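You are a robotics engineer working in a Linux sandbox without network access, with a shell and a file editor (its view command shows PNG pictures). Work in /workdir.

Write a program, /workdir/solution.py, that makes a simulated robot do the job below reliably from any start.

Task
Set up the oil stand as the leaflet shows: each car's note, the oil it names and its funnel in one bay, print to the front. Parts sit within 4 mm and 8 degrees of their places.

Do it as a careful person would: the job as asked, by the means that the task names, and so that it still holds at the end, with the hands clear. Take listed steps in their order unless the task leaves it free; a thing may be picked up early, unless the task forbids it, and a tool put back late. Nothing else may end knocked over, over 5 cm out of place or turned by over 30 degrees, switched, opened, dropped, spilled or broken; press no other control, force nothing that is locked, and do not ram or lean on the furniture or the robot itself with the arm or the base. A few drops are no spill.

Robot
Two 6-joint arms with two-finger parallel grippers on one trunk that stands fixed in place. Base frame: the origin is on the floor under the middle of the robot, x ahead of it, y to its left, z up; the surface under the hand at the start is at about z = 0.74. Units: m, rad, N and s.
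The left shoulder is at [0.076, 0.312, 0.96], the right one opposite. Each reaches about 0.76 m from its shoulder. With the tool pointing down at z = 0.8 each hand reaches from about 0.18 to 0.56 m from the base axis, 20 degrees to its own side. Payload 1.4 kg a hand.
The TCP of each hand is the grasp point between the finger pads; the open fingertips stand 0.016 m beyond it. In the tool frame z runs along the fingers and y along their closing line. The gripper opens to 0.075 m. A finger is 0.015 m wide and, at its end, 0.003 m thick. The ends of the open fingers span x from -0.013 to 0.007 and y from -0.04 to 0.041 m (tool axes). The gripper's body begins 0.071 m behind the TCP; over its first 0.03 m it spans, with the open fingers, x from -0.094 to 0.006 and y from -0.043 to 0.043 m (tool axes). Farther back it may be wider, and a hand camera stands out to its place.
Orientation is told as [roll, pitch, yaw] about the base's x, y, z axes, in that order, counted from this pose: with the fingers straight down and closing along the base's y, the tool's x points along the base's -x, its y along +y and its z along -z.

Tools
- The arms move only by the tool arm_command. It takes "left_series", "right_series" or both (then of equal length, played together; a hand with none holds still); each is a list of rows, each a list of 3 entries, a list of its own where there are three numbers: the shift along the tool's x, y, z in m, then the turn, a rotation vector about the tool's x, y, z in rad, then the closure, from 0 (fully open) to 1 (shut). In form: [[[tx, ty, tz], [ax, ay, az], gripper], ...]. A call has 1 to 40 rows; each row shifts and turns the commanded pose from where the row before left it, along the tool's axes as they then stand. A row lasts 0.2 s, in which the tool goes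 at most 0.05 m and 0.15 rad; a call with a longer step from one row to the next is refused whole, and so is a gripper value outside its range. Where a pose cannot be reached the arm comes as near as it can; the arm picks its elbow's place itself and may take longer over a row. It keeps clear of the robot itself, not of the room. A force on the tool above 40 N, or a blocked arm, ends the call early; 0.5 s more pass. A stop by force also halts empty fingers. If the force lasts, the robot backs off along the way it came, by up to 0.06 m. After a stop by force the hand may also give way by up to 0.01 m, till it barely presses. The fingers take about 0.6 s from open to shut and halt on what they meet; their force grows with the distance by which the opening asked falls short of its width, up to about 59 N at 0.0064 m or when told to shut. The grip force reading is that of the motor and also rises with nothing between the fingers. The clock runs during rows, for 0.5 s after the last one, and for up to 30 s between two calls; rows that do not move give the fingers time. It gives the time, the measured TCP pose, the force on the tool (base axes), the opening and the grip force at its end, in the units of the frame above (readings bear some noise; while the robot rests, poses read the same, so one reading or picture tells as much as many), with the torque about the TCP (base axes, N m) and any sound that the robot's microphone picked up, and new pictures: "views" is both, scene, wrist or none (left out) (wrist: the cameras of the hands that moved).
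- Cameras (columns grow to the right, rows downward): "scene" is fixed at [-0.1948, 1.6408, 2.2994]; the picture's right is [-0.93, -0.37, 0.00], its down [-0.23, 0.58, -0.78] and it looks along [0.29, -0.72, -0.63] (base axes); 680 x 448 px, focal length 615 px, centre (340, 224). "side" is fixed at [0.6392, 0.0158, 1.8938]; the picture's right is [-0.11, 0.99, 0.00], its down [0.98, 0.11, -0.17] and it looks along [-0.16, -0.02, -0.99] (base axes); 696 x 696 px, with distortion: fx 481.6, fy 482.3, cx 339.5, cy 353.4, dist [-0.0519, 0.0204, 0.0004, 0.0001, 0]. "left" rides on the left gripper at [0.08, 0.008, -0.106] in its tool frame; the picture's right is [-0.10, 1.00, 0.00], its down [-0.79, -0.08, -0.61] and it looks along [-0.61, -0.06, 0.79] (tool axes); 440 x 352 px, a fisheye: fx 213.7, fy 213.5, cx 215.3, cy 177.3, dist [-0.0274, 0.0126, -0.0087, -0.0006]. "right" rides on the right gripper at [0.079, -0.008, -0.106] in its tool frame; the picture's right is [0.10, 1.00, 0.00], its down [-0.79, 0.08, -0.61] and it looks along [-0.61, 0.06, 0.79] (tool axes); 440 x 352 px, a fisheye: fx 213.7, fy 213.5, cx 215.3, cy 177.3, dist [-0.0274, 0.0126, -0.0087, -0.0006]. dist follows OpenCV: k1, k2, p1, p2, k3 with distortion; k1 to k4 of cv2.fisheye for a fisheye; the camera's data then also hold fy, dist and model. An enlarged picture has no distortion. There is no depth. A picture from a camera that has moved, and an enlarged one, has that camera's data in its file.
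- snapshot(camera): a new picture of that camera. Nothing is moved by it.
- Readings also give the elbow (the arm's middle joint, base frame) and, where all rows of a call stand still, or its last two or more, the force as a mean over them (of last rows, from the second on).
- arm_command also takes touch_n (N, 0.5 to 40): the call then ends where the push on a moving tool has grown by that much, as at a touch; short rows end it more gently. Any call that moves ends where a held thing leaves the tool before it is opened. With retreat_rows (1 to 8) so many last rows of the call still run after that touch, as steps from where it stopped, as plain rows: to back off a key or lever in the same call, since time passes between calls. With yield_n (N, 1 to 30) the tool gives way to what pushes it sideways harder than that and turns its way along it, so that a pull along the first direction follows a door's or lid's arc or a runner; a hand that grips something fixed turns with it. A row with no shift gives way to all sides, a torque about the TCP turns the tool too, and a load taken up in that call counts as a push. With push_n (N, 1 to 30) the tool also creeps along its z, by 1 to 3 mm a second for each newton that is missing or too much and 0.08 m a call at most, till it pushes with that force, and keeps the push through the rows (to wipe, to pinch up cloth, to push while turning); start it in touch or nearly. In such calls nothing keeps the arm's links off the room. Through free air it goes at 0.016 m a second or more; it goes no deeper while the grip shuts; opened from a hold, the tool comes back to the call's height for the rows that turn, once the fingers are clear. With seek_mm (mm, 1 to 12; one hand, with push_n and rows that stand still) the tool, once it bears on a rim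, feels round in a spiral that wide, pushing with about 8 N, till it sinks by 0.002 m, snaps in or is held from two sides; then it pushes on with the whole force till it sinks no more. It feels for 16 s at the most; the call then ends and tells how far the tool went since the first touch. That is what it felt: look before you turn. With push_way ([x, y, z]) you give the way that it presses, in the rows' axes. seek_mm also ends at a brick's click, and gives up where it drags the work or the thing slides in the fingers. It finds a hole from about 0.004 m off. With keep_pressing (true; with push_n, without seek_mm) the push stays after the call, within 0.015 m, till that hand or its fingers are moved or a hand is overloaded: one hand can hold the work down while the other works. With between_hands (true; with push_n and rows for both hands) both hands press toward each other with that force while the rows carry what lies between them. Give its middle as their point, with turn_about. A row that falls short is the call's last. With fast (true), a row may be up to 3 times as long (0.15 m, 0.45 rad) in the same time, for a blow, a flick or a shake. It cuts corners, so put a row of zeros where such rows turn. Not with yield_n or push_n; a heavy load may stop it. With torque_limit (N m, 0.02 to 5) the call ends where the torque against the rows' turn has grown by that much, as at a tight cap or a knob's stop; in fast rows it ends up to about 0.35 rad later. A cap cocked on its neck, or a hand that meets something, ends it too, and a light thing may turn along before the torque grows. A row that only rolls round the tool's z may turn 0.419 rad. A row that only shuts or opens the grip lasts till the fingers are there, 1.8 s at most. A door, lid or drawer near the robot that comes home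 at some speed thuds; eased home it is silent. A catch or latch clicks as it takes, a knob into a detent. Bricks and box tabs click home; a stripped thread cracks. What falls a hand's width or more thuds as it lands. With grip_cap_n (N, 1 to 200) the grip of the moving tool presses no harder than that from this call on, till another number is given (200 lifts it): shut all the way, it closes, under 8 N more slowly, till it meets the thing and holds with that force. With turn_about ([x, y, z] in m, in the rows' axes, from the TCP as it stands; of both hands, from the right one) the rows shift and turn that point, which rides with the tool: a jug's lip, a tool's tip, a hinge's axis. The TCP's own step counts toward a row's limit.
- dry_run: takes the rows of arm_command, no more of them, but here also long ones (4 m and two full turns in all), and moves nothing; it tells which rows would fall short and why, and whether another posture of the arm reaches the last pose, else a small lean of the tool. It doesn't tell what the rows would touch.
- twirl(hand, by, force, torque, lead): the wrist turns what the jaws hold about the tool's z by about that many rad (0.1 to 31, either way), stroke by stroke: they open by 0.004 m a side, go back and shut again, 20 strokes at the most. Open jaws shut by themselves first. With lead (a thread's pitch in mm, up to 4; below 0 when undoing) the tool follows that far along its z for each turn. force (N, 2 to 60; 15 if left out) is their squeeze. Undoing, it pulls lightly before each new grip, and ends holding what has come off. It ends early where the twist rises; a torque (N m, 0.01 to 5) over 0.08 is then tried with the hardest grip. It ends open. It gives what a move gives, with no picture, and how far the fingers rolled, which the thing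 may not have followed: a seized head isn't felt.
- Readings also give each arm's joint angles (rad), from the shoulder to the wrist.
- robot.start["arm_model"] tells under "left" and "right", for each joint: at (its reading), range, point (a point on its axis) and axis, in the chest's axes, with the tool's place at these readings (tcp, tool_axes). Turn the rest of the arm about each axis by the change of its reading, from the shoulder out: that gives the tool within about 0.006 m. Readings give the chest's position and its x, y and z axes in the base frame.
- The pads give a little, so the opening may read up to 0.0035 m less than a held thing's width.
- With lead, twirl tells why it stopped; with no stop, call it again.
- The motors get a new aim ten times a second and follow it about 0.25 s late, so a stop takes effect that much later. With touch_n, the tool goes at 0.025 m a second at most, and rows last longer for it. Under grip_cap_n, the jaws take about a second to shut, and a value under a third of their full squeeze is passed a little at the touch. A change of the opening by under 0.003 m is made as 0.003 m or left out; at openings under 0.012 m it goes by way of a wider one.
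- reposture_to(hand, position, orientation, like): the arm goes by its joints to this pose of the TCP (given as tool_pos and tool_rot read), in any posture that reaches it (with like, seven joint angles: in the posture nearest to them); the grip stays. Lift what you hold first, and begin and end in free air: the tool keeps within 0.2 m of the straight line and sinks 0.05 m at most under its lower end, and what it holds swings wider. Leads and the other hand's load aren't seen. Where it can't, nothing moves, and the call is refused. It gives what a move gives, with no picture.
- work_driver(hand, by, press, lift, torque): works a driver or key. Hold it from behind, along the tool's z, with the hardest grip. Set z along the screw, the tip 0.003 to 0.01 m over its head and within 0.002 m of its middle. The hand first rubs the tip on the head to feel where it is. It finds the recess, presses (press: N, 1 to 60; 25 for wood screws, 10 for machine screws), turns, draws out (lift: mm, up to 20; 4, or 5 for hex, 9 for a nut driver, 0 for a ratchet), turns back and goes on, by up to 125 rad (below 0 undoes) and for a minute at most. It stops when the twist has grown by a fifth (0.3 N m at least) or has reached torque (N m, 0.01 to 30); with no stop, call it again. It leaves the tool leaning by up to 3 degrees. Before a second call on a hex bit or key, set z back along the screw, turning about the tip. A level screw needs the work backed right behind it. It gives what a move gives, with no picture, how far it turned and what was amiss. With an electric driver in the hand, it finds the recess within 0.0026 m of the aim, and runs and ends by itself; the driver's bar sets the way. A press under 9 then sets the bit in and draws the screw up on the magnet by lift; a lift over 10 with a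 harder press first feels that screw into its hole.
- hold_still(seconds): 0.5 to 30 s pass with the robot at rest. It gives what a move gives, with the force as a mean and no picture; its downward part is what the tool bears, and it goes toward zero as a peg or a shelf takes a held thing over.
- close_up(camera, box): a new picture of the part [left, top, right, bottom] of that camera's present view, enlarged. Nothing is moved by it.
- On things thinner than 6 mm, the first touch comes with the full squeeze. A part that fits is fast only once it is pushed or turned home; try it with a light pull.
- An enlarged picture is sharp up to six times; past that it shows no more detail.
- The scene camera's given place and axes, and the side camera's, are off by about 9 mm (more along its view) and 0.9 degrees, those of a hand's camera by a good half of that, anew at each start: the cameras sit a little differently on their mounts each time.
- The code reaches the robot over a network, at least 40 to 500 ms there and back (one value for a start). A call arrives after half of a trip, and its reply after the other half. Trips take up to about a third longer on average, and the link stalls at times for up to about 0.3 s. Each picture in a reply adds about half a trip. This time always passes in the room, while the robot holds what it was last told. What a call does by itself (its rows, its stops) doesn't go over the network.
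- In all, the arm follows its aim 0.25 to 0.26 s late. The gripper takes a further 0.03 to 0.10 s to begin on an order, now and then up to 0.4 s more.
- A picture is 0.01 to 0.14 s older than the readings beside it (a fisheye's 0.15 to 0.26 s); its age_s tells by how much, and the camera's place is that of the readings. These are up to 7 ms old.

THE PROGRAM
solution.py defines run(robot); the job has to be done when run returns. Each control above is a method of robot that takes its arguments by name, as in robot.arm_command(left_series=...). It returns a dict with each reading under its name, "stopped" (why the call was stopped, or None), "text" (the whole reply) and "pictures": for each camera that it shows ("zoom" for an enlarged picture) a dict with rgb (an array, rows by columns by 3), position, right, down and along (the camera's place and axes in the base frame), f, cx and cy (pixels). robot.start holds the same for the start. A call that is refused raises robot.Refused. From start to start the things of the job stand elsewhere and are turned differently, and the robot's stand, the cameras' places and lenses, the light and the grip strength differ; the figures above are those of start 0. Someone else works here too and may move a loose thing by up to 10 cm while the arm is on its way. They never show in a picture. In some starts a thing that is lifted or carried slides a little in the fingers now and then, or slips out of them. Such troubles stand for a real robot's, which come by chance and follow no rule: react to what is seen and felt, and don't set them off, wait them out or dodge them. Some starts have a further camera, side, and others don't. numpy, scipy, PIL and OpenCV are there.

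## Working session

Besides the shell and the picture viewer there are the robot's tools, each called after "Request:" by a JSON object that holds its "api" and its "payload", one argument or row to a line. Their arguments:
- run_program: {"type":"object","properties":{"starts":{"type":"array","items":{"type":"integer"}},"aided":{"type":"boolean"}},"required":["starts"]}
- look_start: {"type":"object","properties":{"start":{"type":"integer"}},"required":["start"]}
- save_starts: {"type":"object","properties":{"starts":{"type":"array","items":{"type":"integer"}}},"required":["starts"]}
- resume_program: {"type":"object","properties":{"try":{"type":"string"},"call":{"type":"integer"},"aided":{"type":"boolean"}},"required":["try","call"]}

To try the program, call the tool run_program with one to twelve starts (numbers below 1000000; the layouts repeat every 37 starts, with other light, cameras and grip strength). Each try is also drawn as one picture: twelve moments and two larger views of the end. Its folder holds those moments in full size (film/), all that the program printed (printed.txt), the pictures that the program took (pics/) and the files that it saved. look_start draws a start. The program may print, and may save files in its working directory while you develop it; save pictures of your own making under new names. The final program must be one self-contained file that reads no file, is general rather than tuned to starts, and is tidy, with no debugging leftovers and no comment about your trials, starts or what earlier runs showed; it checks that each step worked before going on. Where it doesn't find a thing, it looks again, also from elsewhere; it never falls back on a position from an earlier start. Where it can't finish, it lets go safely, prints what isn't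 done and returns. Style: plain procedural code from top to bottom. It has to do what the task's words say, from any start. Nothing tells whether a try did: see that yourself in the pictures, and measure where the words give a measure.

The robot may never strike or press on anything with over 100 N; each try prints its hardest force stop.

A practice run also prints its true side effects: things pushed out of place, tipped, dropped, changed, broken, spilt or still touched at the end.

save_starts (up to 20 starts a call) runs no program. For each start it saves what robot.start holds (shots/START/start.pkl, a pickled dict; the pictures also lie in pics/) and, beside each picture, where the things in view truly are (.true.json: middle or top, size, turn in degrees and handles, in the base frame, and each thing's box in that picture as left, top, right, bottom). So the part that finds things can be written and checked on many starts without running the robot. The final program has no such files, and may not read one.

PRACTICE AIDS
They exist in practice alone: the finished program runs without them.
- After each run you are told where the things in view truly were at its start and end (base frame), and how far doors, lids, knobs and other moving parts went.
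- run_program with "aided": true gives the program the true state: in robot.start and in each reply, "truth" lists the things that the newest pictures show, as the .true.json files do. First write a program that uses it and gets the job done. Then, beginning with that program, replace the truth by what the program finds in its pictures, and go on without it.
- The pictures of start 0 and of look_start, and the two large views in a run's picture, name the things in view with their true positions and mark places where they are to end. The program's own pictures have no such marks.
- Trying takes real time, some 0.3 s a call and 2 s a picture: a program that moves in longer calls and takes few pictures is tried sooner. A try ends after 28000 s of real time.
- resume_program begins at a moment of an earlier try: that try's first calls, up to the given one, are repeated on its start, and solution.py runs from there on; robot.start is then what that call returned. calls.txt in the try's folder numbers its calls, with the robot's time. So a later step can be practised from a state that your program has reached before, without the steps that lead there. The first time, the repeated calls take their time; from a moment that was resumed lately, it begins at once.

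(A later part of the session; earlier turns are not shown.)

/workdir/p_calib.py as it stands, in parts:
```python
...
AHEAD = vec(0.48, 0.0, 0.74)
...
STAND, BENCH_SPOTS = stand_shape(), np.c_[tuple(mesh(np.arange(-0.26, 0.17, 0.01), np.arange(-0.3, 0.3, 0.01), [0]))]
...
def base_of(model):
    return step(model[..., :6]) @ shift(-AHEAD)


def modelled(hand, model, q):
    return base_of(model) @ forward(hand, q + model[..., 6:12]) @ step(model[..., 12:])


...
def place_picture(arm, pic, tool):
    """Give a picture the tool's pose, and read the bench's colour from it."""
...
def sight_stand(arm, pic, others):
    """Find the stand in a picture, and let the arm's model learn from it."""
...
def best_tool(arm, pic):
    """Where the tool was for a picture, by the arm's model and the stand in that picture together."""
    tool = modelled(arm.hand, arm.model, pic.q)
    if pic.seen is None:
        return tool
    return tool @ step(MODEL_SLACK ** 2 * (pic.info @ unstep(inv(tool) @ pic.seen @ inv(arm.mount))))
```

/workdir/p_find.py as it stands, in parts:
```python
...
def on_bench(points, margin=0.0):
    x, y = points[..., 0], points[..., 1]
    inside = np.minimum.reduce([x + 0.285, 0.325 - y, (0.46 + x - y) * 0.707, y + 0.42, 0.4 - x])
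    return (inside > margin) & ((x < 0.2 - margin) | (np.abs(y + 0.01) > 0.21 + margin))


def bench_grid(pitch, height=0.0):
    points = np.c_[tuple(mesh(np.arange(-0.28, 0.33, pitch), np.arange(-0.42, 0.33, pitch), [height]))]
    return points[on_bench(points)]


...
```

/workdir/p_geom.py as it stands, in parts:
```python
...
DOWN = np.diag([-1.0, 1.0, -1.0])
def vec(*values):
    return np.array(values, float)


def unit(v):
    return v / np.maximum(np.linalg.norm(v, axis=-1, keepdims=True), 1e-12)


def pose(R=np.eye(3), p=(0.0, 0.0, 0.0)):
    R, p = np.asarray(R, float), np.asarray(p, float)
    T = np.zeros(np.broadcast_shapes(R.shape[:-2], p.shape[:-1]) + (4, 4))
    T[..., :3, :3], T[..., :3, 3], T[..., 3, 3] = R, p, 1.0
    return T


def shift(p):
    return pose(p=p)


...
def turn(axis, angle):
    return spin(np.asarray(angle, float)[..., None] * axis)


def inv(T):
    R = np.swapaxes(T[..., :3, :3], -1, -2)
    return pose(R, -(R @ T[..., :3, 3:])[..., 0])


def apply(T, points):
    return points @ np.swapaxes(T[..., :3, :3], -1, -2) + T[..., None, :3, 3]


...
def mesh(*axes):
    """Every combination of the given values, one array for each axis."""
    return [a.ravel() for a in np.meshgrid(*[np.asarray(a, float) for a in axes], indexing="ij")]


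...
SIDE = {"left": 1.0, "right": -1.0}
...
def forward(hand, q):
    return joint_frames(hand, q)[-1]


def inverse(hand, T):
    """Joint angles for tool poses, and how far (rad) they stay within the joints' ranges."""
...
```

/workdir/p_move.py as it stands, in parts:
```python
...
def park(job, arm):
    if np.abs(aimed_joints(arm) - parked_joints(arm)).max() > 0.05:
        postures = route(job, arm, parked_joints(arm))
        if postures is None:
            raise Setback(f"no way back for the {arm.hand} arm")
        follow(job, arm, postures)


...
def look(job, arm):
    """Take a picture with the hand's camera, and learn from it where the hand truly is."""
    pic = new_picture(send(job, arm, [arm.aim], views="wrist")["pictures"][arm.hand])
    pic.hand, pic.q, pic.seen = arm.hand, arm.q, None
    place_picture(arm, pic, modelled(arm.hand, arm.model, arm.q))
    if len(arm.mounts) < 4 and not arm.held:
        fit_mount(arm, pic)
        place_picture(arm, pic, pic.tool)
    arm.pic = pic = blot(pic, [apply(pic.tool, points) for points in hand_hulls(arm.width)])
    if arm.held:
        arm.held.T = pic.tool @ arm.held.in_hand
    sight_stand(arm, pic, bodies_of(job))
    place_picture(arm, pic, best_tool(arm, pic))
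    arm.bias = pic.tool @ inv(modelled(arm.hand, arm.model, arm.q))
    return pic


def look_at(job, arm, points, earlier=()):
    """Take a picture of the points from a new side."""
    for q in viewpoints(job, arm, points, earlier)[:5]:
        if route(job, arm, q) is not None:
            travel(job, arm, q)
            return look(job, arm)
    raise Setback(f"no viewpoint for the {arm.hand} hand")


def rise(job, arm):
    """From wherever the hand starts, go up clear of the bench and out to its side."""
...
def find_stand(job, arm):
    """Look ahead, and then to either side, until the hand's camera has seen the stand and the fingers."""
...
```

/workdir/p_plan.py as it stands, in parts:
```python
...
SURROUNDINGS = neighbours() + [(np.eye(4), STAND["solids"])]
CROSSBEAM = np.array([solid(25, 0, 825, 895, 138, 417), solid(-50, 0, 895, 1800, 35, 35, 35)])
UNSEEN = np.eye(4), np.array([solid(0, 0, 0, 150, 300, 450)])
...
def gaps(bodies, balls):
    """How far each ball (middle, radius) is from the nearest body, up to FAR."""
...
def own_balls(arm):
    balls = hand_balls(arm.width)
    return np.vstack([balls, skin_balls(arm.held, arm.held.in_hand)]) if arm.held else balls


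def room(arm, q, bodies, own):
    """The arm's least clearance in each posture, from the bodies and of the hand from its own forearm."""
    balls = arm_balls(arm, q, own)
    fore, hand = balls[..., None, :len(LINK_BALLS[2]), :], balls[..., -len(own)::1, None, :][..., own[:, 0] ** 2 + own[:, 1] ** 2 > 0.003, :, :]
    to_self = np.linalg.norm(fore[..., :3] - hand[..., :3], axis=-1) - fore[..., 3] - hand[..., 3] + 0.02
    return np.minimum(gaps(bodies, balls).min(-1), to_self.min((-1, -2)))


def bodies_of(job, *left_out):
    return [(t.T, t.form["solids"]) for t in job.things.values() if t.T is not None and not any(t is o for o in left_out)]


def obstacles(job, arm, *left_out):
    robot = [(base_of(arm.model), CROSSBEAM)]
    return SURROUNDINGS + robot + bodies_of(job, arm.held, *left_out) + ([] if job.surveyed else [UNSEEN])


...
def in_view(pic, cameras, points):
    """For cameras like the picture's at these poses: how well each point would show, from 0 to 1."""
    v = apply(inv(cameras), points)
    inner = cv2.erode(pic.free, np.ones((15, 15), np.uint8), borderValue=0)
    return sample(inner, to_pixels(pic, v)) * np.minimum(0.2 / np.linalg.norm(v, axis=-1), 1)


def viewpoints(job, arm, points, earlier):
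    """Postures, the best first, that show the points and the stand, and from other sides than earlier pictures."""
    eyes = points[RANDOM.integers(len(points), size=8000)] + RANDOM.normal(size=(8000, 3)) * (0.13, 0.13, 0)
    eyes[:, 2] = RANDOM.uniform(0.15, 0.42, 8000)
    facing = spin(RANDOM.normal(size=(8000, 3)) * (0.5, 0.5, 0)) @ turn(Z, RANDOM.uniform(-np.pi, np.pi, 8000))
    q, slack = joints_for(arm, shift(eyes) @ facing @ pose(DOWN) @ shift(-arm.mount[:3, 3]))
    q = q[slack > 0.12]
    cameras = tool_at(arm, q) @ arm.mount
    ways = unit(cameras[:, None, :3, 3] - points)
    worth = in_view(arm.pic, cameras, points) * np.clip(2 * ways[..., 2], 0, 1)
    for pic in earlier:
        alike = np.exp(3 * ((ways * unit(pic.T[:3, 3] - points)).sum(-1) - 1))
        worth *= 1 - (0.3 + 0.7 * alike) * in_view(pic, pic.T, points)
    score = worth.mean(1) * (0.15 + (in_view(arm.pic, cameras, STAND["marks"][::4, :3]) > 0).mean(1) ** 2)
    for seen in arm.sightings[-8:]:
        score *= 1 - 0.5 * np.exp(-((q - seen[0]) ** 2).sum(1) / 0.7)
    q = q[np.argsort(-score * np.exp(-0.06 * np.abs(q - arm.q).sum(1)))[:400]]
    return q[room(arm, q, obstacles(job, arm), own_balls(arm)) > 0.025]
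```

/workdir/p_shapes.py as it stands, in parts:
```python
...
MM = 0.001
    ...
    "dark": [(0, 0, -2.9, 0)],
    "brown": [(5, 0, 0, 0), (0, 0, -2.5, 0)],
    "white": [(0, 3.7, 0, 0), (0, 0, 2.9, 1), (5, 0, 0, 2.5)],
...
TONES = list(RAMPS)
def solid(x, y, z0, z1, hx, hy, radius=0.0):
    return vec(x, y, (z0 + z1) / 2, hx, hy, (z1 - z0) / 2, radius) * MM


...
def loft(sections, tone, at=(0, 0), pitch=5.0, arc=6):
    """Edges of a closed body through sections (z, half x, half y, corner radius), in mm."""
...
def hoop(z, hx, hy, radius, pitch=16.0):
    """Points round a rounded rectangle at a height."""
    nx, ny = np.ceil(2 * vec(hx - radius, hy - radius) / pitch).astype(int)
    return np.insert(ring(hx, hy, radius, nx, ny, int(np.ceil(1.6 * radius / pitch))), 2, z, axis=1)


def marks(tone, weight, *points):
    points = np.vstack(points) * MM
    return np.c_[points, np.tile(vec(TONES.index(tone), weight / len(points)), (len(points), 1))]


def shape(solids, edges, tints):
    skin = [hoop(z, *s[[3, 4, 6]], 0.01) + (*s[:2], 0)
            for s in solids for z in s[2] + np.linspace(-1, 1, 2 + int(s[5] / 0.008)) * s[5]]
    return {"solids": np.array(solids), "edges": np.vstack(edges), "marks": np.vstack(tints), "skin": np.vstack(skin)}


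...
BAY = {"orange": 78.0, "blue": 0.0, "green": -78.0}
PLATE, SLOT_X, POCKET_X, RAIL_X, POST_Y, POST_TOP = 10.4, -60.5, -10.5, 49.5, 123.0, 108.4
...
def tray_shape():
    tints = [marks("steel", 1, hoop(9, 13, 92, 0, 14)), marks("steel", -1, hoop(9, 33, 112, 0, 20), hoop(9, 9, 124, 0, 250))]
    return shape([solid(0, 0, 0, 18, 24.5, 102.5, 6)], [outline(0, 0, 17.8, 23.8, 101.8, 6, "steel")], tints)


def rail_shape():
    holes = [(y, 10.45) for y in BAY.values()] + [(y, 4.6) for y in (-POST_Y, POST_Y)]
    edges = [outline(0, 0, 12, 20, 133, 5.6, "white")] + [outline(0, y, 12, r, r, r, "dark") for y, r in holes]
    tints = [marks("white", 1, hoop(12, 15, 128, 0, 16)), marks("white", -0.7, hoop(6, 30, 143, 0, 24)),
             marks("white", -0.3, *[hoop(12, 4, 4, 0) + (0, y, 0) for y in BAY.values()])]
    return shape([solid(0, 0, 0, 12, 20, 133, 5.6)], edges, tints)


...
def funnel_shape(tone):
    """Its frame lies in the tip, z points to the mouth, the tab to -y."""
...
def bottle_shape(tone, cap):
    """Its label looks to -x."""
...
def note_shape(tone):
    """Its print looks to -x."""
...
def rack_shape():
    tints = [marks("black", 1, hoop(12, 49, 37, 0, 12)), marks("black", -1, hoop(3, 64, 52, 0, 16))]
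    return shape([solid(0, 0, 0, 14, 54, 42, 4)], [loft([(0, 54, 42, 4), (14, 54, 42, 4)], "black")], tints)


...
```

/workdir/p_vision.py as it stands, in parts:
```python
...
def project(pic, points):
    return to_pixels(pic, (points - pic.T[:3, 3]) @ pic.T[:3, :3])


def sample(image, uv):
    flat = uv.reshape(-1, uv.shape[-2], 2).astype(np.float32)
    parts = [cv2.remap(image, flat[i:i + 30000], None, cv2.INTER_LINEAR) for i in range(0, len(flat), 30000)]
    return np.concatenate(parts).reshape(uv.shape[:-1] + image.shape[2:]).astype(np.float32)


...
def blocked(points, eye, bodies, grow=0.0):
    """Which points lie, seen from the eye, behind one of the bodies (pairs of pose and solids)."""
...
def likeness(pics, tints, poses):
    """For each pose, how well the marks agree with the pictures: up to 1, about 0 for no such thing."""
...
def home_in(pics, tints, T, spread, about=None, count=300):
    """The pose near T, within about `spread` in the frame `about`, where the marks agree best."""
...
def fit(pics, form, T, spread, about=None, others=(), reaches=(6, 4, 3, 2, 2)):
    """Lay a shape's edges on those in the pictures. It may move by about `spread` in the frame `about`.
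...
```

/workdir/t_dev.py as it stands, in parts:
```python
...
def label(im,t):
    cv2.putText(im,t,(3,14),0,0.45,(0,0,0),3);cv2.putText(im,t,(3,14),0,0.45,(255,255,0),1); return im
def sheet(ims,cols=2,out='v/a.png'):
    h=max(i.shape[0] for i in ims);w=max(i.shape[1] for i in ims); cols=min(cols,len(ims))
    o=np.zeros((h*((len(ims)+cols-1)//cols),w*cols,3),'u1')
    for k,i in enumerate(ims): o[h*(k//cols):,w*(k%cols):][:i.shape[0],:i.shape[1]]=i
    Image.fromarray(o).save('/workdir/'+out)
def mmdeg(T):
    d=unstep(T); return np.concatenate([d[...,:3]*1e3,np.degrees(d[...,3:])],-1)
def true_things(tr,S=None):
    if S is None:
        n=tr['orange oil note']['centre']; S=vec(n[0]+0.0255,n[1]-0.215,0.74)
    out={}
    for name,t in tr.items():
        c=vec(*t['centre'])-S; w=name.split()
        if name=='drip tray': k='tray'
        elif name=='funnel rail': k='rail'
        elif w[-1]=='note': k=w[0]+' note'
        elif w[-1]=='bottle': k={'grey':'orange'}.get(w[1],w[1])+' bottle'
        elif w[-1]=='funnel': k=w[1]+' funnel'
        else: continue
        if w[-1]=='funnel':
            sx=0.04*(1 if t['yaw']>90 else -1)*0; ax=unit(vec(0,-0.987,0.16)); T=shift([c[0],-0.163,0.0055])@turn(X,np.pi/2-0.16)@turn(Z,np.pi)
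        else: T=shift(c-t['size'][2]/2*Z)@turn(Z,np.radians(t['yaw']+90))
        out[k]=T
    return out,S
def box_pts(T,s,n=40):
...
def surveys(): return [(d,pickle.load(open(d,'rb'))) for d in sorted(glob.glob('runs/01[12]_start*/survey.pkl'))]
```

View /workdir/v/a.png

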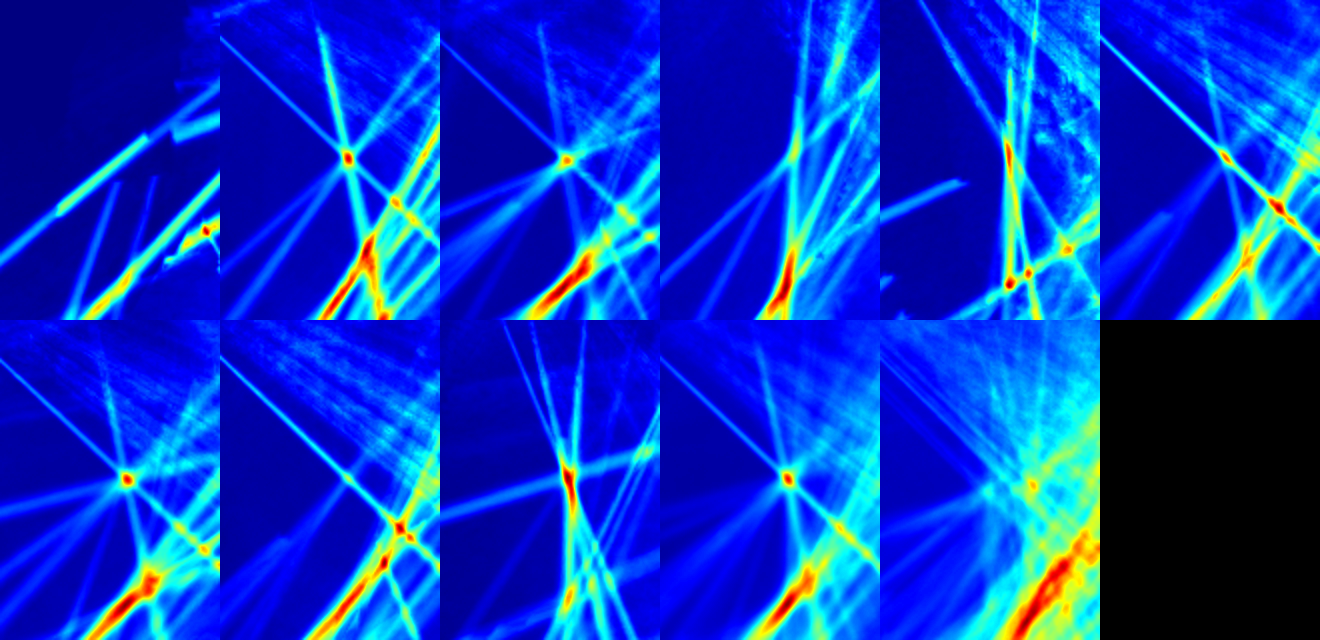

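```bash
cd /workdir && cat > t2.py <<'E'
for d,D in surveys():
    tt,S=true_things(D['truth'])
    out=[]
    for h,a in D['arms'].items():
        e=np.array([forward(h,q)[:3,3]-seen[:3,3]-S for q,seen,_ in a.sightings]); out.append(e.mean(0)*1e3)
        q=inverse(h,shift(vec(0.3,0.1*SIDE[h],0.8))@pose(DOWN))[0]; out.append((forward(h,q)[:3,3]-modelled(h,a.model,q)[:3,3]-S)*1e3)
    print(d[9:17],*[o.round() for o in out],'mean',((out[0]+out[2])/2).round(),((out[1]+out[3])/2).round())
E
./mk t2.py
cat > t3.py <<'E'
# colour samples per class
forms={'tray':tray_shape(),'rail':rail_shape(),'rack':rack_shape(),'red bottle':bottle_shape('red','red')}
for c in BAY: forms|={c+' note':note_shape(c),c+' funnel':funnel_shape(c),c+' bottle':bottle_shape('grey' if c=='orange' else c,c)}
C={}
for d,D in surveys():
    tt,S=true_things(D['truth']); tt['rack']=shift([-.0255,.215,0]); tt['red bottle']=shift([.21,.262,0])
    for p in D['pics']:
        eye=p.T[:3,3]
        def get(name,P,others):
            P=P[~blocked(P,eye,others,.004)]
            if not len(P): return
            uv=project(p,P)[None]; c=sample(p.rgb,uv)[sample(p.free,uv)>0]
            r,g,b=np.log(c/p.bench+.05).T; C.setdefault(name,[]).append(np.c_[r-g,b-g,g])
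        allb={k:(T,forms[k]['solids']) for k,T in tt.items()}|{'stand':(np.eye(4),STAND['solids']),'beam':(shift(-S),np.array([solid(25,0,800,860,139,417)]))}
        for k,T in (tt|{'stand':np.eye(4)}).items():
            m=(forms|{'stand':STAND})[k]['marks']; m=m[m[:,4]>0]
            for t in np.unique(m[:,3]): get(k+'/'+TONES[int(t)],apply(T,m[m[:,3]==t,:3]),[v for j,v in allb.items() if j!=k])
        P=bench_grid(.02); get('bench',P[(P[:,1]>-.3)&(P[:,0]<.18)&on_bench(P,.01)],list(allb.values()))
        get('leaflet',apply(shift([.198,-.01,0])@turn(Y,.5),np.c_[tuple(mesh([0],np.linspace(-.19,.19,12),np.linspace(.02,.25,8)))]),list(allb.values()))
C={k:np.vstack(v) for k,v in C.items()}; pickle.dump(C,open('v/col.pkl','wb'))
for k,v in C.items(): print('%-22s'%k,len(v),*[np.percentile(v[:,i],[5,25,50,75,95]) for i in range(3)])
E
./mk t3.py
```

```text
start0/s [ 3.  3. -6.] [ 1.  9. -2.] [-1.  3. -1.] [ 1.  6. -3.] mean [ 1.  3. -3.] [ 1.  7. -2.]
start1/s [ 2.  4. -6.] [ 1.  5. -2.] [ 1.  3. -3.] [ -1. -10.   2.] mean [ 2.  4. -5.] [ 0. -3. -0.]
start16/ [-2. -3.  0.] [ 1. -8. -3.] [-2.  4.  3.] [-1. 10. -1.] mean [-2.  0.  2.] [ 0.  1. -2.]
start17/ [ 1.  1. -6.] [ 1.  5. -1.] [-0.  2. -3.] [ 0. -3. -0.] mean [ 1.  2. -4.] [ 1.  1. -1.]
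start24/ [-1. -3.  1.] [-2. -6. -1.] [-0.  2. -0.] [ 1.  5. -1.] mean [-1. -0.  1.] [-1. -0. -1.]
start27/ [-1. -2.  1.] [ 2. -4. -3.] [ 4. -0. -8.] [ 4. -8. -3.] mean [ 1. -1. -3.] [ 3. -6. -3.]
start3/s [ 0.  1. -3.] [-1.  2. -1.] [ 1. -1. -7.] [ 0. -7.  0.] mean [ 1.  0. -5.] [-0. -3. -0.]
start40/ [ 2.  1. -2.] [ 0.  2. -1.] [ 3. -0. -6.] [ 2. -6. -0.] mean [ 2.  1. -4.] [ 1. -2. -0.]
start7/s [ 1.  5. -6.] [-1.  5. -1.] [-4. -0. -7.] [ 3. -5. -2.] mean [-1.  2. -6.] [ 1. -0. -2.]Traceback (most recent call last):
  File "/workdir/t_run_3321.py", line 984, in <module>
    allb={k:(T,forms[k]['solids']) for k,T in tt.items()}|{'stand':(np.eye(4),STAND['solids']),'beam':(shift(-S),np.array([solid(25,0,800,860,139,417)]))}
               ~~~~~^^^
KeyError: 'bottle bottle'
```

```bash
cd /workdir && sed -i "s/elif w\[-1\]=='bottle': k=/elif name.endswith('oil bottle'): k=/" t_dev.py && ./mk t3.py
```

```text
tray/steel             3141 [-0.24 -0.19 -0.15 -0.13 -0.09] [0.18 0.29 0.33 0.37 0.42] [-0.02  0.15  0.27  0.41  0.67]
rail/white             2446 [-0.23 -0.18 -0.16 -0.14 -0.12] [0.24 0.28 0.31 0.34 0.38] [0.21 0.34 0.38 0.43 0.52]
orange note/orange     1543 [0.04 0.14 0.22 0.32 0.49] [-0.47 -0.2  -0.06  0.08  0.18] [-0.94 -0.67 -0.42 -0.23  0.09]
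orange bottle/orange   606 [0.11 0.3  0.47 0.72 0.84] [-1.68 -1.28 -0.85 -0.52 -0.18] [-1.02 -0.73 -0.33 -0.03  0.18]
orange bottle/grey     3057 [-0.09 -0.03  0.04  0.1   0.31] [-0.23 -0.07  0.02  0.13  0.22] [-1.42 -1.   -0.75 -0.42 -0.09]
orange funnel/orange   4598 [0.1  0.2  0.3  0.46 0.91] [-1.83 -1.18 -0.73 -0.43 -0.21] [-1.08 -0.24 -0.05  0.05  0.56]
blue note/blue         1466 [-0.43 -0.22 -0.1  -0.05  0.01] [0.14 0.26 0.36 0.57 0.8 ] [-1.08 -0.66 -0.37 -0.13  0.12]
blue bottle/blue       3434 [-0.82 -0.68 -0.54 -0.35  0.26] [0.23 0.76 0.86 0.93 1.03] [-1.49 -1.16 -0.93 -0.55 -0.2 ]
blue funnel/blue       4235 [-0.82 -0.65 -0.53 -0.39 -0.19] [0.49 0.69 0.8  0.88 1.  ] [-1.28 -0.51 -0.28 -0.14  0.33]
green note/green       1500 [-0.64 -0.35 -0.18 -0.06  0.03] [-0.4  -0.22 -0.12 -0.01  0.11] [-0.98 -0.59 -0.37 -0.23  0.05]
green bottle/green     3815 [-1.1  -0.99 -0.86 -0.66  0.18] [-0.82 -0.69 -0.58 -0.43 -0.13] [-1.3  -0.71 -0.39 -0.11  0.24]
green funnel/green     4605 [-1.09 -0.95 -0.81 -0.66 -0.4 ] [-0.8  -0.57 -0.43 -0.3  -0.16] [-0.91 -0.16  0.02  0.14  0.58]
rack/black             1515 [-0.11 -0.08 -0.04 -0.    0.06] [0.04 0.16 0.24 0.29 0.34] [-1.16 -0.94 -0.74 -0.53 -0.27]
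red bottle/red         2308 [0.49 0.95 1.18 1.33 1.46] [-0.32 -0.12  0.02  0.12  0.22] [-2.07 -1.8  -1.55 -1.25 -0.86]
stand/brown            10431 [0.13 0.21 0.28 0.35 0.5 ] [-0.58 -0.33 -0.2  -0.11  0.01] [-1.38 -0.85 -0.62 -0.42 -0.16]
bench                  23496 [-0.07 -0.03 -0.01  0.01  0.05] [-0.12 -0.05  0.    0.04  0.11] [-0.12  0.04  0.12  0.2   0.42]
leaflet                5707 [-0.18 -0.14 -0.12 -0.08  0.16] [-0.05  0.18  0.25  0.29  0.34] [-0.94 -0.11  0.19  0.28  0.78]
```

```bash
cd /workdir && cat >> t_dev.py <<'E'
def rect(p,T,us,vs,ax=(1,2),at=0):
    U,V=np.meshgrid(us,vs); P=np.full(U.shape+(3,),float(at)); P[...,ax[0]]=U; P[...,ax[1]]=V
    return cv2.remap(p.rgb,project(p,apply(T,P*MM)).astype('f4'),None,cv2.INTER_CUBIC)
E
cat > t2.py <<'E'
ims=[]
for d,D in surveys()[:8]:
    tt,S=true_things(D['truth'])
    for k in ('orange bottle','blue bottle','green bottle'):
      for s in (0,np.pi):
        T=tt[k]@turn(Z,s); c=apply(T,vec(-.021,0,.05)[None])
        def q(p): v=p.T[:3,3]-c[0]; return in_view(p,p.T,c)[0]*max(unit(v)@-T[:3,0],0)
        p=max(D['pics'],key=q); im=rect(p,T,np.arange(40,-40,-.6),np.arange(150,-5,-.6),at=-21)
        for y in (-23,23):
            for z in (15,80): cv2.circle(im,(int((40-y)/.6),int((150-z)/.6)),1,(255,0,255),-1)
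        ims.append(label(im,'%.2f'%q(p)))
sheet(ims,12)
E
./mk t2.py
```

```text
(no output)
```

View /workdir/v/a.png

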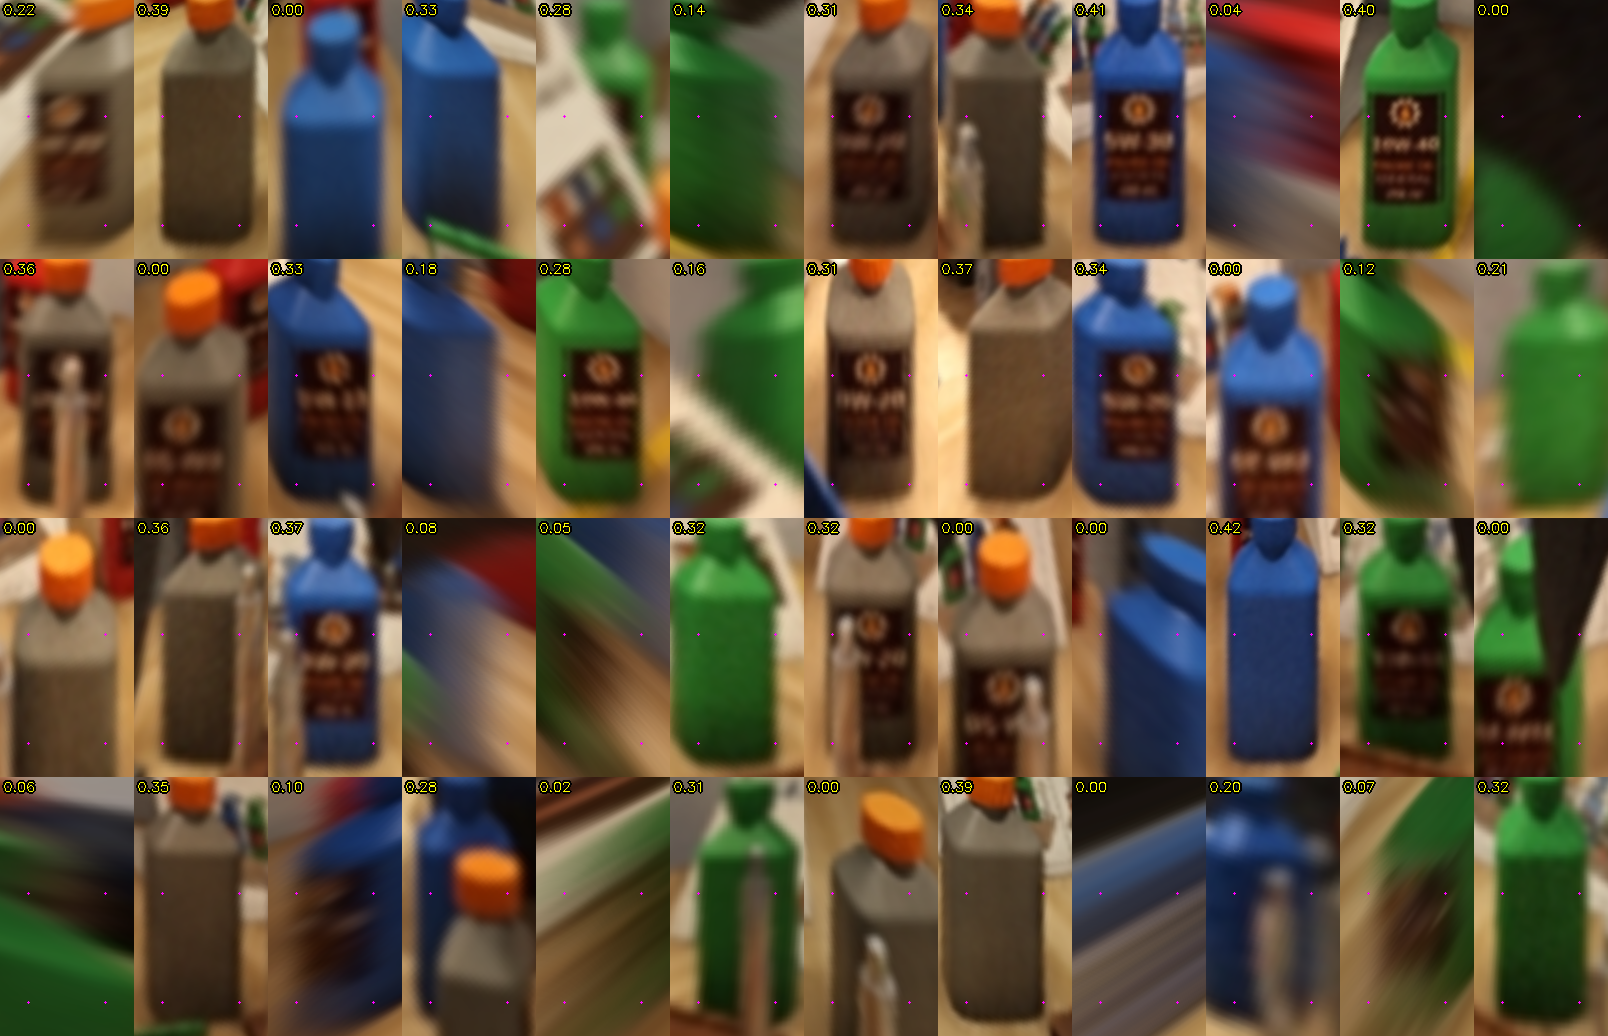

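```bash
cd /workdir && python - <<'E'
s=open('p_shapes.py').read()
a=s.index('    "brown": [(5'); b=s.index('}\nTONES')
s=s[:a]+'''    "brown": [(6, 0, 0, -0.15), (0, 0, -2.5, 0.25), (-3, 0, 0, 2.9)],
    "white": [(0, 4.5, 0, -0.1), (0, 0, 2.9, 1), (5, 0, 0, 2.3)],
    "steel": [(0, 4.5, 0, -0.1), (5, 0, 0, 2.3)],
    "green": [(-3.3, -3.3, 0, 0), (-6, 0, 0, 0)],
    "blue": [(-1.7, 1.7, 0, -0.6)],
    "orange": [(0, -3.3, 0, -0.3), (2.5, 0, 2.5, 1.1), (8, 0, 0, 0)],
    "red": [(2.5, 0, 0, -1.3), (0, 2, 0, 1.6)],
    "grey": [(0, 0, -2.2, 0.1), (-6, 0, 0, 1.6), (5, 0, 0, 1.7)],
    "slate": [(0, 5.5, 0, 0.1), (0, 0, -2, 0.1), (5, 0, 0, 1.7)],
    "black": [(0, 0, -1.2, -0.3), (-5, 0, 0, 2)],
'''+s[b:]
s=s.replace('''tints = [marks("black", 1, hoop(12, 49, 37, 0, 12)), marks("black", -1, hoop(3, 64, 52, 0, 16))]
    return shape([solid(0, 0, 0, 14, 54, 42, 4)], [loft([(0, 54, 42, 4), (14, 54, 42, 4)], "black")], tints)''','''tints = [marks("slate", 1, hoop(12, 49, 37, 0, 12)), marks("slate", -1, hoop(3, 64, 52, 0, 16))]
    return shape([solid(0, 0, 0, 14, 54, 42, 4)], [loft([(0, 54, 42, 4), (14, 54, 42, 4)], "dark")], tints)''')
open('p_shapes.py','w').write(s)
s=open('p_plan.py').read()
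s=s.replace("CROSSBEAM = np.array([solid(25, 0, 825, 895, 138, 417), solid(-50, 0, 895, 1800, 35, 35, 35)])","CROSSBEAM = np.array([solid(25, 0, 798, 862, 141, 420), solid(-50, 0, 862, 1800, 45, 45, 45)])")
s=s.replace('''def obstacles(job, arm, *left_out):
    robot = [(base_of(arm.model), CROSSBEAM)]
    return SURROUNDINGS + robot + bodies_of(job, arm.held, *left_out) + ([] if job.surveyed else [UNSEEN])
''','''def trunk_pose(job):
    """The robot's base frame. The fingertips' readings tell it best."""
    offsets = [seen[:3, 3] - forward(arm.hand, q)[:3, 3] for arm in job.arms.values() for q, seen, _ in arm.sightings[:8]]
    return shift(np.mean(offsets, 0) if offsets else -AHEAD)


def scenery(job, *left_out):
    return SURROUNDINGS + [(job.trunk, CROSSBEAM)] + bodies_of(job, *left_out)


def obstacles(job, arm):
    return scenery(job, arm.held) + ([] if job.surveyed else [UNSEEN])
''')
s=s.replace('''    q = q[np.argsort(-score * np.exp(-0.06 * np.abs(q - arm.q).sum(1)))[:400]]
    return q[room(arm, q, obstacles(job, arm), own_balls(arm)) > 0.025]
''','''    score *= np.exp(-0.06 * np.abs(q - arm.q).sum(1))
    best = np.argsort(-score)[:600]
    best = best[room(arm, q[best], obstacles(job, arm), own_balls(arm)) > 0.025][:80]
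    hidden = blocked(np.tile(points, (len(best), 1)), np.repeat(cameras[best, :3, 3], len(points), 0), screens)
    shown = (worth[best] * ~hidden.reshape(len(best), len(points))).sum(1) / (worth[best].sum(1) + 1e-9)
    return q[best[np.argsort(-score[best] * shown ** 2)]]
''')
s=s.replace("def viewpoints(job, arm, points, earlier):","def viewpoints(job, arm, points, screens, earlier):")
s=s.replace("balls[..., -len(own)::1, None, :][..., own[:, 0] ** 2 + own[:, 1] ** 2 > 0.003, :, :]","balls[..., np.flatnonzero(np.hypot(own[:, 0], own[:, 1]) > 0.055) - len(own), None, :]")
open('p_plan.py','w').write(s)
s=open('p_move.py').read()
s=s.replace('''def look_at(job, arm, points, earlier=()):
    """Take a picture of the points from a new side."""
    for q in viewpoints(job, arm, points, earlier)[:5]:''','''def look_at(job, arm, points, earlier=(), thing=None):
    """Take a picture of the points, which may lie on a thing, from a new side."""
    for q in viewpoints(job, arm, points, scenery(job, thing), earlier)[:5]:''')
s=s.replace("    sight_stand(arm, pic, bodies_of(job))\n","    sight_stand(arm, pic, bodies_of(job))\n    job.trunk = trunk_pose(job)\n")
open('p_move.py','w').write(s)
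E
cat > p_find.py <<'E'


# ---------------------------------------------------------------- finding things

UPRIGHT = ("tray", "rail", "bottle")
LYING_FUNNEL = shift(vec(0, 0.1, 0.0044)) @ turn(X, np.pi / 2 - 0.165) @ turn(Z, np.pi)
RACK_SLOTS = [shift(vec(x, 0, 4) * MM) for x in (-42, 0, 42)]


def new_things():
    """The parts in the leaflet's order with their places, and then the other loose things."""
    def thing(name, form, place=None, rest=np.eye(4)):
        goal = None if place is None else shift(vec(*place) * MM)
        return SimpleNamespace(name=name, kind=name.split()[-1], form=form, goal=goal, rests=[rest], T=None, in_hand=None)
    things = [thing("drip tray", tray_shape(), (RAIL_X, 0, PLATE)), thing("funnel rail", rail_shape(), (RAIL_X, 0, POST_TOP))]
    things += [thing(f"{c} funnel", funnel_shape(c), (RAIL_X, y, 33), LYING_FUNNEL) for c, y in BAY.items()]
    things += [thing(f"{body} bottle", bottle_shape(body, c), (POCKET_X, y, PLATE))
               for body, (c, y) in zip(("grey", "blue", "green"), BAY.items())]
    things += [thing(f"{c} note", note_shape(c.replace("orange", "brown")), (SLOT_X, y, PLATE)) for c, y in BAY.items()]
    things += [thing("note rack", rack_shape()), thing("red bottle", bottle_shape("red", "red"))]
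    return {t.name: t for t in things}


def on_bench(points, margin=0.0):
    x, y = points[..., 0], points[..., 1]
    inside = np.minimum.reduce([x + 0.285, 0.325 - y, (0.46 + x - y) * 0.707, y + 0.42, 0.4 - x])
    return (inside > margin) & ((x < 0.2 - margin) | (np.abs(y + 0.01) > 0.21 + margin))


def bench_grid(pitch, height=0.0):
    points = np.c_[tuple(mesh(np.arange(-0.28, 0.33, pitch), np.arange(-0.42, 0.33, pitch), [height]))]
    return points[on_bench(points)]


def middle_of(thing, T):
    return apply(T, thing.form["skin"].mean(0)[None])[..., 0, :]


def refine(job, thing, pics, T, slide=0.004, swing=0.06):
    """Fit a thing that rests on something level. The match tells how well edges and colours agree."""
    found = fit(pics, thing.form, T, vec(slide, slide, 1e-4, 1e-3, 1e-3, swing), shift(middle_of(thing, T)), scenery(job, thing))
    found.match = found.met * min(found.count / 30, 1) * np.clip(likeness(pics, thing.form["marks"], found.T[None])[0] / 0.6, 0, 1)
    return found


def search(job, thing, pics, spots):
    """The best fit of a thing that lies on the bench over one of the spots."""
    tints, fits = thing.form["marks"], []
    spots = spots[gaps(scenery(job, thing)[1:], np.insert(spots + 0.005 * Z, 3, 0, axis=1)) > 0]
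    for rest in thing.rests:
        core = tints[np.argsort(np.linalg.norm(apply(rest, tints[:, :3])[:, :2], axis=1) + (tints[:, 4] < 0))[:8]]
        near = spots[np.argsort(-likeness(pics, core, shift(spots) @ rest))[:220]]
        poses = (shift(near)[:, None] @ turn(Z, np.arange(0, 2 * np.pi, np.pi / 15)) @ rest).reshape(-1, 4, 4)
        score = likeness(pics, tints[::len(tints) // 40 + 1], poses)
        for _ in range(3):
            T = poses[score.argmax()]
            score[np.linalg.norm(middle_of(thing, poses) - middle_of(thing, T), axis=1) < 0.03] = -1
            T = home_in(pics, tints, T, vec(0.007, 0.007, 0, 0, 0, 0.2), shift(middle_of(thing, T)), 120)
            fits.append(refine(job, thing, pics, T, 0.006, 0.3))
    return max(fits, key=lambda found: found.match)


def colours_at(job, thing, pic, points):
    """Redness, blueness and brightness at those of the points that show in a picture."""
    uv = project(pic, points)[None]
    shown = (sample(pic.free, uv)[0] > 0) & ~blocked(points, pic.T[:3, 3], scenery(job, thing), 0.003)
    r, g, b = np.log(sample(pic.rgb, uv)[0, shown] / pic.bench + 0.05).T
    return np.c_[r - g, b - g, g]


def label_votes(job, thing, pics, T):
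    """Evidence that a bottle's label is where pose T has it (above zero) or on its other side.

    The label is much redder than the bottle's shoulder."""
    patch = np.c_[tuple(mesh([-21], np.linspace(-13, 13, 5), np.linspace(36, 86, 8)))] * MM
    shoulder = np.c_[tuple(mesh([-16], (-6, 0, 6), (109, 112)))] * MM
    votes = 0.0
    for pic in pics:
        for sign, face in ((1, T), (-1, T @ turn(Z, np.pi))):
            facing = -unit(pic.T[:3, 3] - apply(face, patch).mean(0)) @ face[:3, 0]
            label, plain = (colours_at(job, thing, pic, apply(face, points)) for points in (patch, shoulder))
            if facing > 0.25 and len(label) > 12 and len(plain) > 1:
                redder = np.median(label[:, 0]) - np.median(plain[:, 0])
                votes += sign * facing * len(label) / len(patch) * np.clip((redder - 0.3) / 0.15, -1, 1)
    return votes


def survey(job):
    """Pictures of the whole bench, taken by both hands."""
    pics, points = [], bench_grid(0.05, 0.03)
    for arm in job.arms.values():
        rise(job, arm)
    for arm in job.arms.values():
        for other in job.arms.values():
            park(job, other)
        pics.append(find_stand(job, arm))
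        for _ in range(5):
            pics.append(look_at(job, arm, points[points[:, 1] * SIDE[arm.hand] > -0.12], pics))
    for pic in pics:
        place_picture(job.arms[pic.hand], pic, best_tool(job.arms[pic.hand], pic))
    return pics
E
sed -i "s/k={'grey':'orange'}.get(w\[1\],w\[1\])+' bottle'/k=w[1]+' bottle'/; s/k='tray'/k='drip tray'/; s/k='rail'/k='funnel rail'/" t_dev.py
sed -i "s/    return out,S/    out['note rack']=shift([-.0255,.215,0]); out['red bottle']=shift([.21,.262,0])\n    return out,S/" t_dev.py
cat >> t_dev.py <<'E'
def job_of(D):
    job=SimpleNamespace(arms=D['arms'],things=new_things(),surveyed=True); job.trunk=trunk_pose(job); return job
E
cat > t2.py <<'E'
res={}
for d,D in surveys():
    tt,S=true_things(D['truth']); job=job_of(D); pics=D['pics']; t0=time.time()
    order=[t for k in ('bottle','funnel','rack','rail','tray') for t in job.things.values() if t.kind==k]
    for t in order: t.T=search(job,t,pics,bench_grid(.008)).T
    for t in order:
        f=refine(job,t,pics,t.T); t.T=f.T
        e=mmdeg(inv(tt[t.name])@t.T); v=0
        if t.kind=='bottle': v=label_votes(job,t,pics,t.T)*(1 if abs(e[5])<90 else -1)
        if t.kind!='funnel': e[5]=(e[5]+90)%180-90; e[3:5]=0
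        res.setdefault(t.name,[]).append([*(e[:3] if t.kind!='funnel' else t.T[:3,3]*1e3),e[5] if t.kind!='funnel' else np.degrees(np.arctan2(t.T[0,2],-t.T[1,2])),f.met,f.match,v])
    print(d,'%.1f'%(time.time()-t0))
for k,v in res.items():
    v=np.array(v); print(k,'\n  x',v[:,0].round(1),'y',v[:,1].round(1),'\n  yaw',v[:,3].round(1),'met',v[:,4].min().round(2),'match',v[:,5],'\n  votes %s'%v[:,6] if 'bottle' in k else '')
E
./mk t2.py
```

```text
runs/011_start0/survey.pkl 13.4
runs/012_start1/survey.pkl 16.7
runs/012_start16/survey.pkl 16.0
runs/012_start17/survey.pkl 18.9
runs/012_start24/survey.pkl 13.4
runs/012_start27/survey.pkl 9.6
runs/012_start3/survey.pkl 10.3
runs/012_start40/survey.pkl 14.0
runs/012_start7/survey.pkl 15.1
grey bottle 
  x [-0.7 -0.3  1.1 -1.4 -0.6  1.2 -1.1 -0.6 -1.1] y [ 0.3  0.2  0.7 -0.  -0.  -0.  -0.9 -0.6  0.5] 
  yaw [-42.8  -1.3   1.6   0.4   0.   -0.2  -0.3   1.4   1.2] met 0.45 match [0.25 0.46 0.28 0.18 0.36 0.27 0.41 0.43 0.46] 
  votes [5.36 4.02 3.42 3.71 4.43 4.72 3.24 2.18 5.18]
blue bottle 
  x [-1.5  0.1  0.2 -0.4 -0.2 -0.  -1.7 -5.6 -0.5] y [-1.1  0.4  0.5  0.4  0.2 -1.3  0.5  2.1 -0.5] 
  yaw [-1.5 -0.1  0.8 -3.3 -1.1 -1.3 -0.7 83.6 -3. ] met 0.49 match [0.6  0.7  0.65 0.56 0.58 0.59 0.5  0.32 0.6 ] 
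  votes [ 3.61  2.66  4.53  3.72  4.11  1.18  0.18 -3.56 -1.37]
green bottle 
  x [ 0.8  0.6  0.1 -2.  -0.5  0.8 -0.  -0.1  0.3] y [ 0.9  0.9 -1.8 -2.3  0.3 -0.4  0.5  0.5  0.1] 
  yaw [-2.2  3.2 -0.8 -0.1  0.6 -2.3 -1.7 -0.6  1.6] met 0.66 match [0.6  0.55 0.66 0.71 0.68 0.51 0.74 0.66 0.6 ] 
  votes [ 1.48  5.41  2.39  2.01  3.58  5.07 -1.26 -1.08  4.48]
red bottle 
  x [-1.2  0.4  0.5 -1.8 -0.8  1.1  0.2  0.4 -0.5] y [ 0.1  1.2  1.2 -0.1  0.   1.1  1.4  1.3  0.8] 
  yaw [-3.9 -0.3 -3.4 -0.3  1.2 -2.2 -1.8 -3.  -3.5] met 0.73 match [0.51 0.65 0.58 0.64 0.61 0.61 0.66 0.63 0.77] 
  votes [-1.99 -3.28 -2.9  -3.73 -3.59 -2.2  -2.56 -1.41 -4.49]
orange funnel 
  x [5.5 5.7 5.9 6.3 6.  5.8 6.2 6.  6.1] y [-164.  -163.7 -164.2 -163.8 -164.  -164.6 -164.4 -164.2 -164.5] 
  yaw [2.7 2.5 2.5 2.5 2.4 2.8 2.6 2.7 2.6] met 0.61 match [0.45 0.62 0.7  0.51 0.72 0.59 0.67 0.62 0.59] 
blue funnel 
  x [90.8 90.  90.7 90.8 90.6 90.8 90.8 90.8 90.7] y [-164.8 -163.5 -164.5 -164.4 -164.3 -165.  -165.  -164.2 -164.8] 
  yaw [2.6 2.6 2.5 2.5 2.5 2.5 2.8 2.4 2.5] met 0.69 match [0.74 0.75 0.77 0.73 0.73 0.76 0.75 0.74 0.69] 
green funnel 
  x [-82.  -81.4 -81.7 -81.5 -81.7 -81.9 -81.5 -81.5 -81.6] y [-164.1 -163.6 -164.2 -164.5 -163.9 -164.4 -164.  -164.2 -164.4] 
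  yaw [-2.4 -2.3 -2.3 -2.3 -2.1 -2.2 -2.1 -2.2 -2.3] met 0.76 match [0.67 0.68 0.75 0.71 0.73 0.67 0.71 0.68 0.68] 
note rack 
  x [-0.1 -0.1  0.  -0.5 -0.  -0.1  0.1  0.1 -0.3] y [ 0.6  0.5  0.8 -0.   0.1  0.7  0.7  0.3  0.3] 
  yaw [ 0.2 -0.2 -0.2  0.  -0.2 -0.1 -0.2  0.1  0.2] met 0.65 match [0.59 0.61 0.64 0.64 0.68 0.61 0.63 0.6  0.63] 
funnel rail 
  x [-0.2 -0.4 -0.5  0.5  0.1 -0.3 -0.4 -1.  -1.1] y [-0.5  0.3 -0.5  0.2 -0.3  0.2  0.4  0.8  0.9] 
  yaw [ 0.2 -0.3  0.2  0.2  0.4  0.5 -0.   0.1  0.1] met 0.74 match [0.77 0.84 0.85 0.74 0.78 0.66 0.79 0.73 0.74] 
drip tray 
  x [-0.5  0.  -0.6 -0.3 -0.4 -1.1 -0.7  0.4 -0.8] y [ 0.6  0.5 -1.  -0.6  0.3 -0.3 -1.5 -0.5 -0.3] 
  yaw [ 0.5  0.1  0.1 -0.3 -0.3  0.   0.5 -0.3  0.4] met 0.6 match [0.64 0.64 0.6  0.65 0.64 0.63 0.66 0.67 0.68] 
```

```bash
cd /workdir && cat > t3.py <<'E'
patch = np.c_[tuple(mesh([-21], np.linspace(-13, 13, 5), np.linspace(36, 86, 8)))] * MM
R={}; ims=[]
for d,D in surveys():
    tt,S=true_things(D['truth']); job=job_of(D); pics=D['pics']
    for k,T in tt.items(): job.things[k].T=T
    for k in ('grey bottle','blue bottle','green bottle'):
        t=job.things[k]; m=t.form['marks']
        for pic in pics:
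            for sign, face in ((1, t.T), (-1, t.T @ turn(Z, np.pi))):
                facing = -unit(pic.T[:3, 3] - apply(face, patch).mean(0)) @ face[:3, 0]
                c=colours_at(job,t,pic,apply(face,patch))
                if facing>.25 and len(c)>12: R.setdefault((k,sign),[]).append([facing,*np.median(c,0),np.std(c[:,2])])
    t=job.things['grey bottle']; m=t.form['marks']
    print(d,[likeness(pics,m[(m[:,3]==a)&(np.sign(m[:,4])==b)],t.T[None])[0].round(2) for a in np.unique(m[:,3]) for b in (1,-1)], [(y,round(refine(job,t,pics,t.T@turn(Z,y),.006,.3).met,2)) for y in (0,.5,1,1.5,2,2.5)])
for k,v in R.items(): v=np.array(v); print(k,len(v),*[np.percentile(v[:,i],[0,5,50,95,100]) for i in (1,3,4)])
E
./mk t3.py
```

```text
runs/011_start0/survey.pkl [np.float64(0.09), np.float64(0.1), np.float64(0.24), np.float64(-0.08)] [(0, np.float64(0.67)), (0.5, np.float64(0.67)), (1, np.float64(0.53)), (1.5, np.float64(0.39)), (2, np.float64(0.45)), (2.5, np.float64(0.67))]
runs/012_start1/survey.pkl [np.float64(0.13), np.float64(0.11), np.float64(0.16), np.float64(-0.01)] [(0, np.float64(0.7)), (0.5, np.float64(0.7)), (1, np.float64(0.47)), (1.5, np.float64(0.5)), (2, np.float64(0.5)), (2.5, np.float64(0.7))]
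runs/012_start16/survey.pkl [np.float64(0.12), np.float64(0.1), np.float64(0.12), np.float64(-0.03)] [(0, np.float64(0.56)), (0.5, np.float64(0.56)), (1, np.float64(0.45)), (1.5, np.float64(0.48)), (2, np.float64(0.48)), (2.5, np.float64(0.46))]
runs/012_start17/survey.pkl [np.float64(0.02), np.float64(0.11), np.float64(0.17), np.float64(-0.04)] [(0, np.float64(0.46)), (0.5, np.float64(0.47)), (1, np.float64(0.44)), (1.5, np.float64(0.42)), (2, np.float64(0.35)), (2.5, np.float64(0.47))]
runs/012_start24/survey.pkl [np.float64(0.12), np.float64(0.09), np.float64(0.22), np.float64(-0.1)] [(0, np.float64(0.67)), (0.5, np.float64(0.67)), (1, np.float64(0.52)), (1.5, np.float64(0.46)), (2, np.float64(0.49)), (2.5, np.float64(0.65))]
runs/012_start27/survey.pkl [np.float64(0.12), np.float64(0.1), np.float64(0.02), np.float64(0.07)] [(0, np.float64(0.55)), (0.5, np.float64(0.55)), (1, np.float64(0.48)), (1.5, np.float64(0.44)), (2, np.float64(0.48)), (2.5, np.float64(0.48))]
runs/012_start3/survey.pkl [np.float64(0.11), np.float64(0.09), np.float64(0.2), np.float64(-0.06)] [(0, np.float64(0.72)), (0.5, np.float64(0.72)), (1, np.float64(0.55)), (1.5, np.float64(0.53)), (2, np.float64(0.47)), (2.5, np.float64(0.71))]
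runs/012_start40/survey.pkl [np.float64(0.11), np.float64(0.1), np.float64(0.2), np.float64(-0.03)] [(0, np.float64(0.68)), (0.5, np.float64(0.68)), (1, np.float64(0.52)), (1.5, np.float64(0.51)), (2, np.float64(0.43)), (2.5, np.float64(0.68))]
runs/012_start7/survey.pkl [np.float64(0.1), np.float64(0.1), np.float64(0.24), np.float64(-0.05)] [(0, np.float64(0.72)), (0.5, np.float64(0.72)), (1, np.float64(0.51)), (1.5, np.float64(0.33)), (2, np.float64(0.55)), (2.5, np.float64(0.72))]
('grey bottle', -1) 47 [0.01 0.03 0.07 0.11 0.14] [-1.13 -1.05 -0.87 -0.51 -0.08] [0.02 0.03 0.05 0.11 0.18]
('grey bottle', 1) 21 [0.27 0.3  0.41 0.49 0.5 ] [-1.78 -1.69 -1.58 -1.07 -1.  ] [0.3  0.31 0.39 0.47 0.47]
('blue bottle', -1) 30 [-0.75 -0.7  -0.45 -0.19 -0.17] [-1.4  -1.34 -1.06 -0.51 -0.43] [0.02 0.03 0.11 0.18 0.19]
('green bottle', 1) 36 [0.02 0.1  0.37 0.5  0.61] [-1.87 -1.72 -1.36 -0.87 -0.53] [0.15 0.23 0.33 0.57 0.61]
('green bottle', -1) 32 [-1.04 -1.01 -0.81 -0.49 -0.38] [-1.01 -0.96 -0.59 -0.16  0.03] [0.02 0.02 0.07 0.11 0.22]
('blue bottle', 1) 26 [0.29 0.3  0.41 0.48 0.49] [-1.77 -1.59 -1.37 -0.99 -0.53] [0.27 0.29 0.43 0.47 0.55]
```

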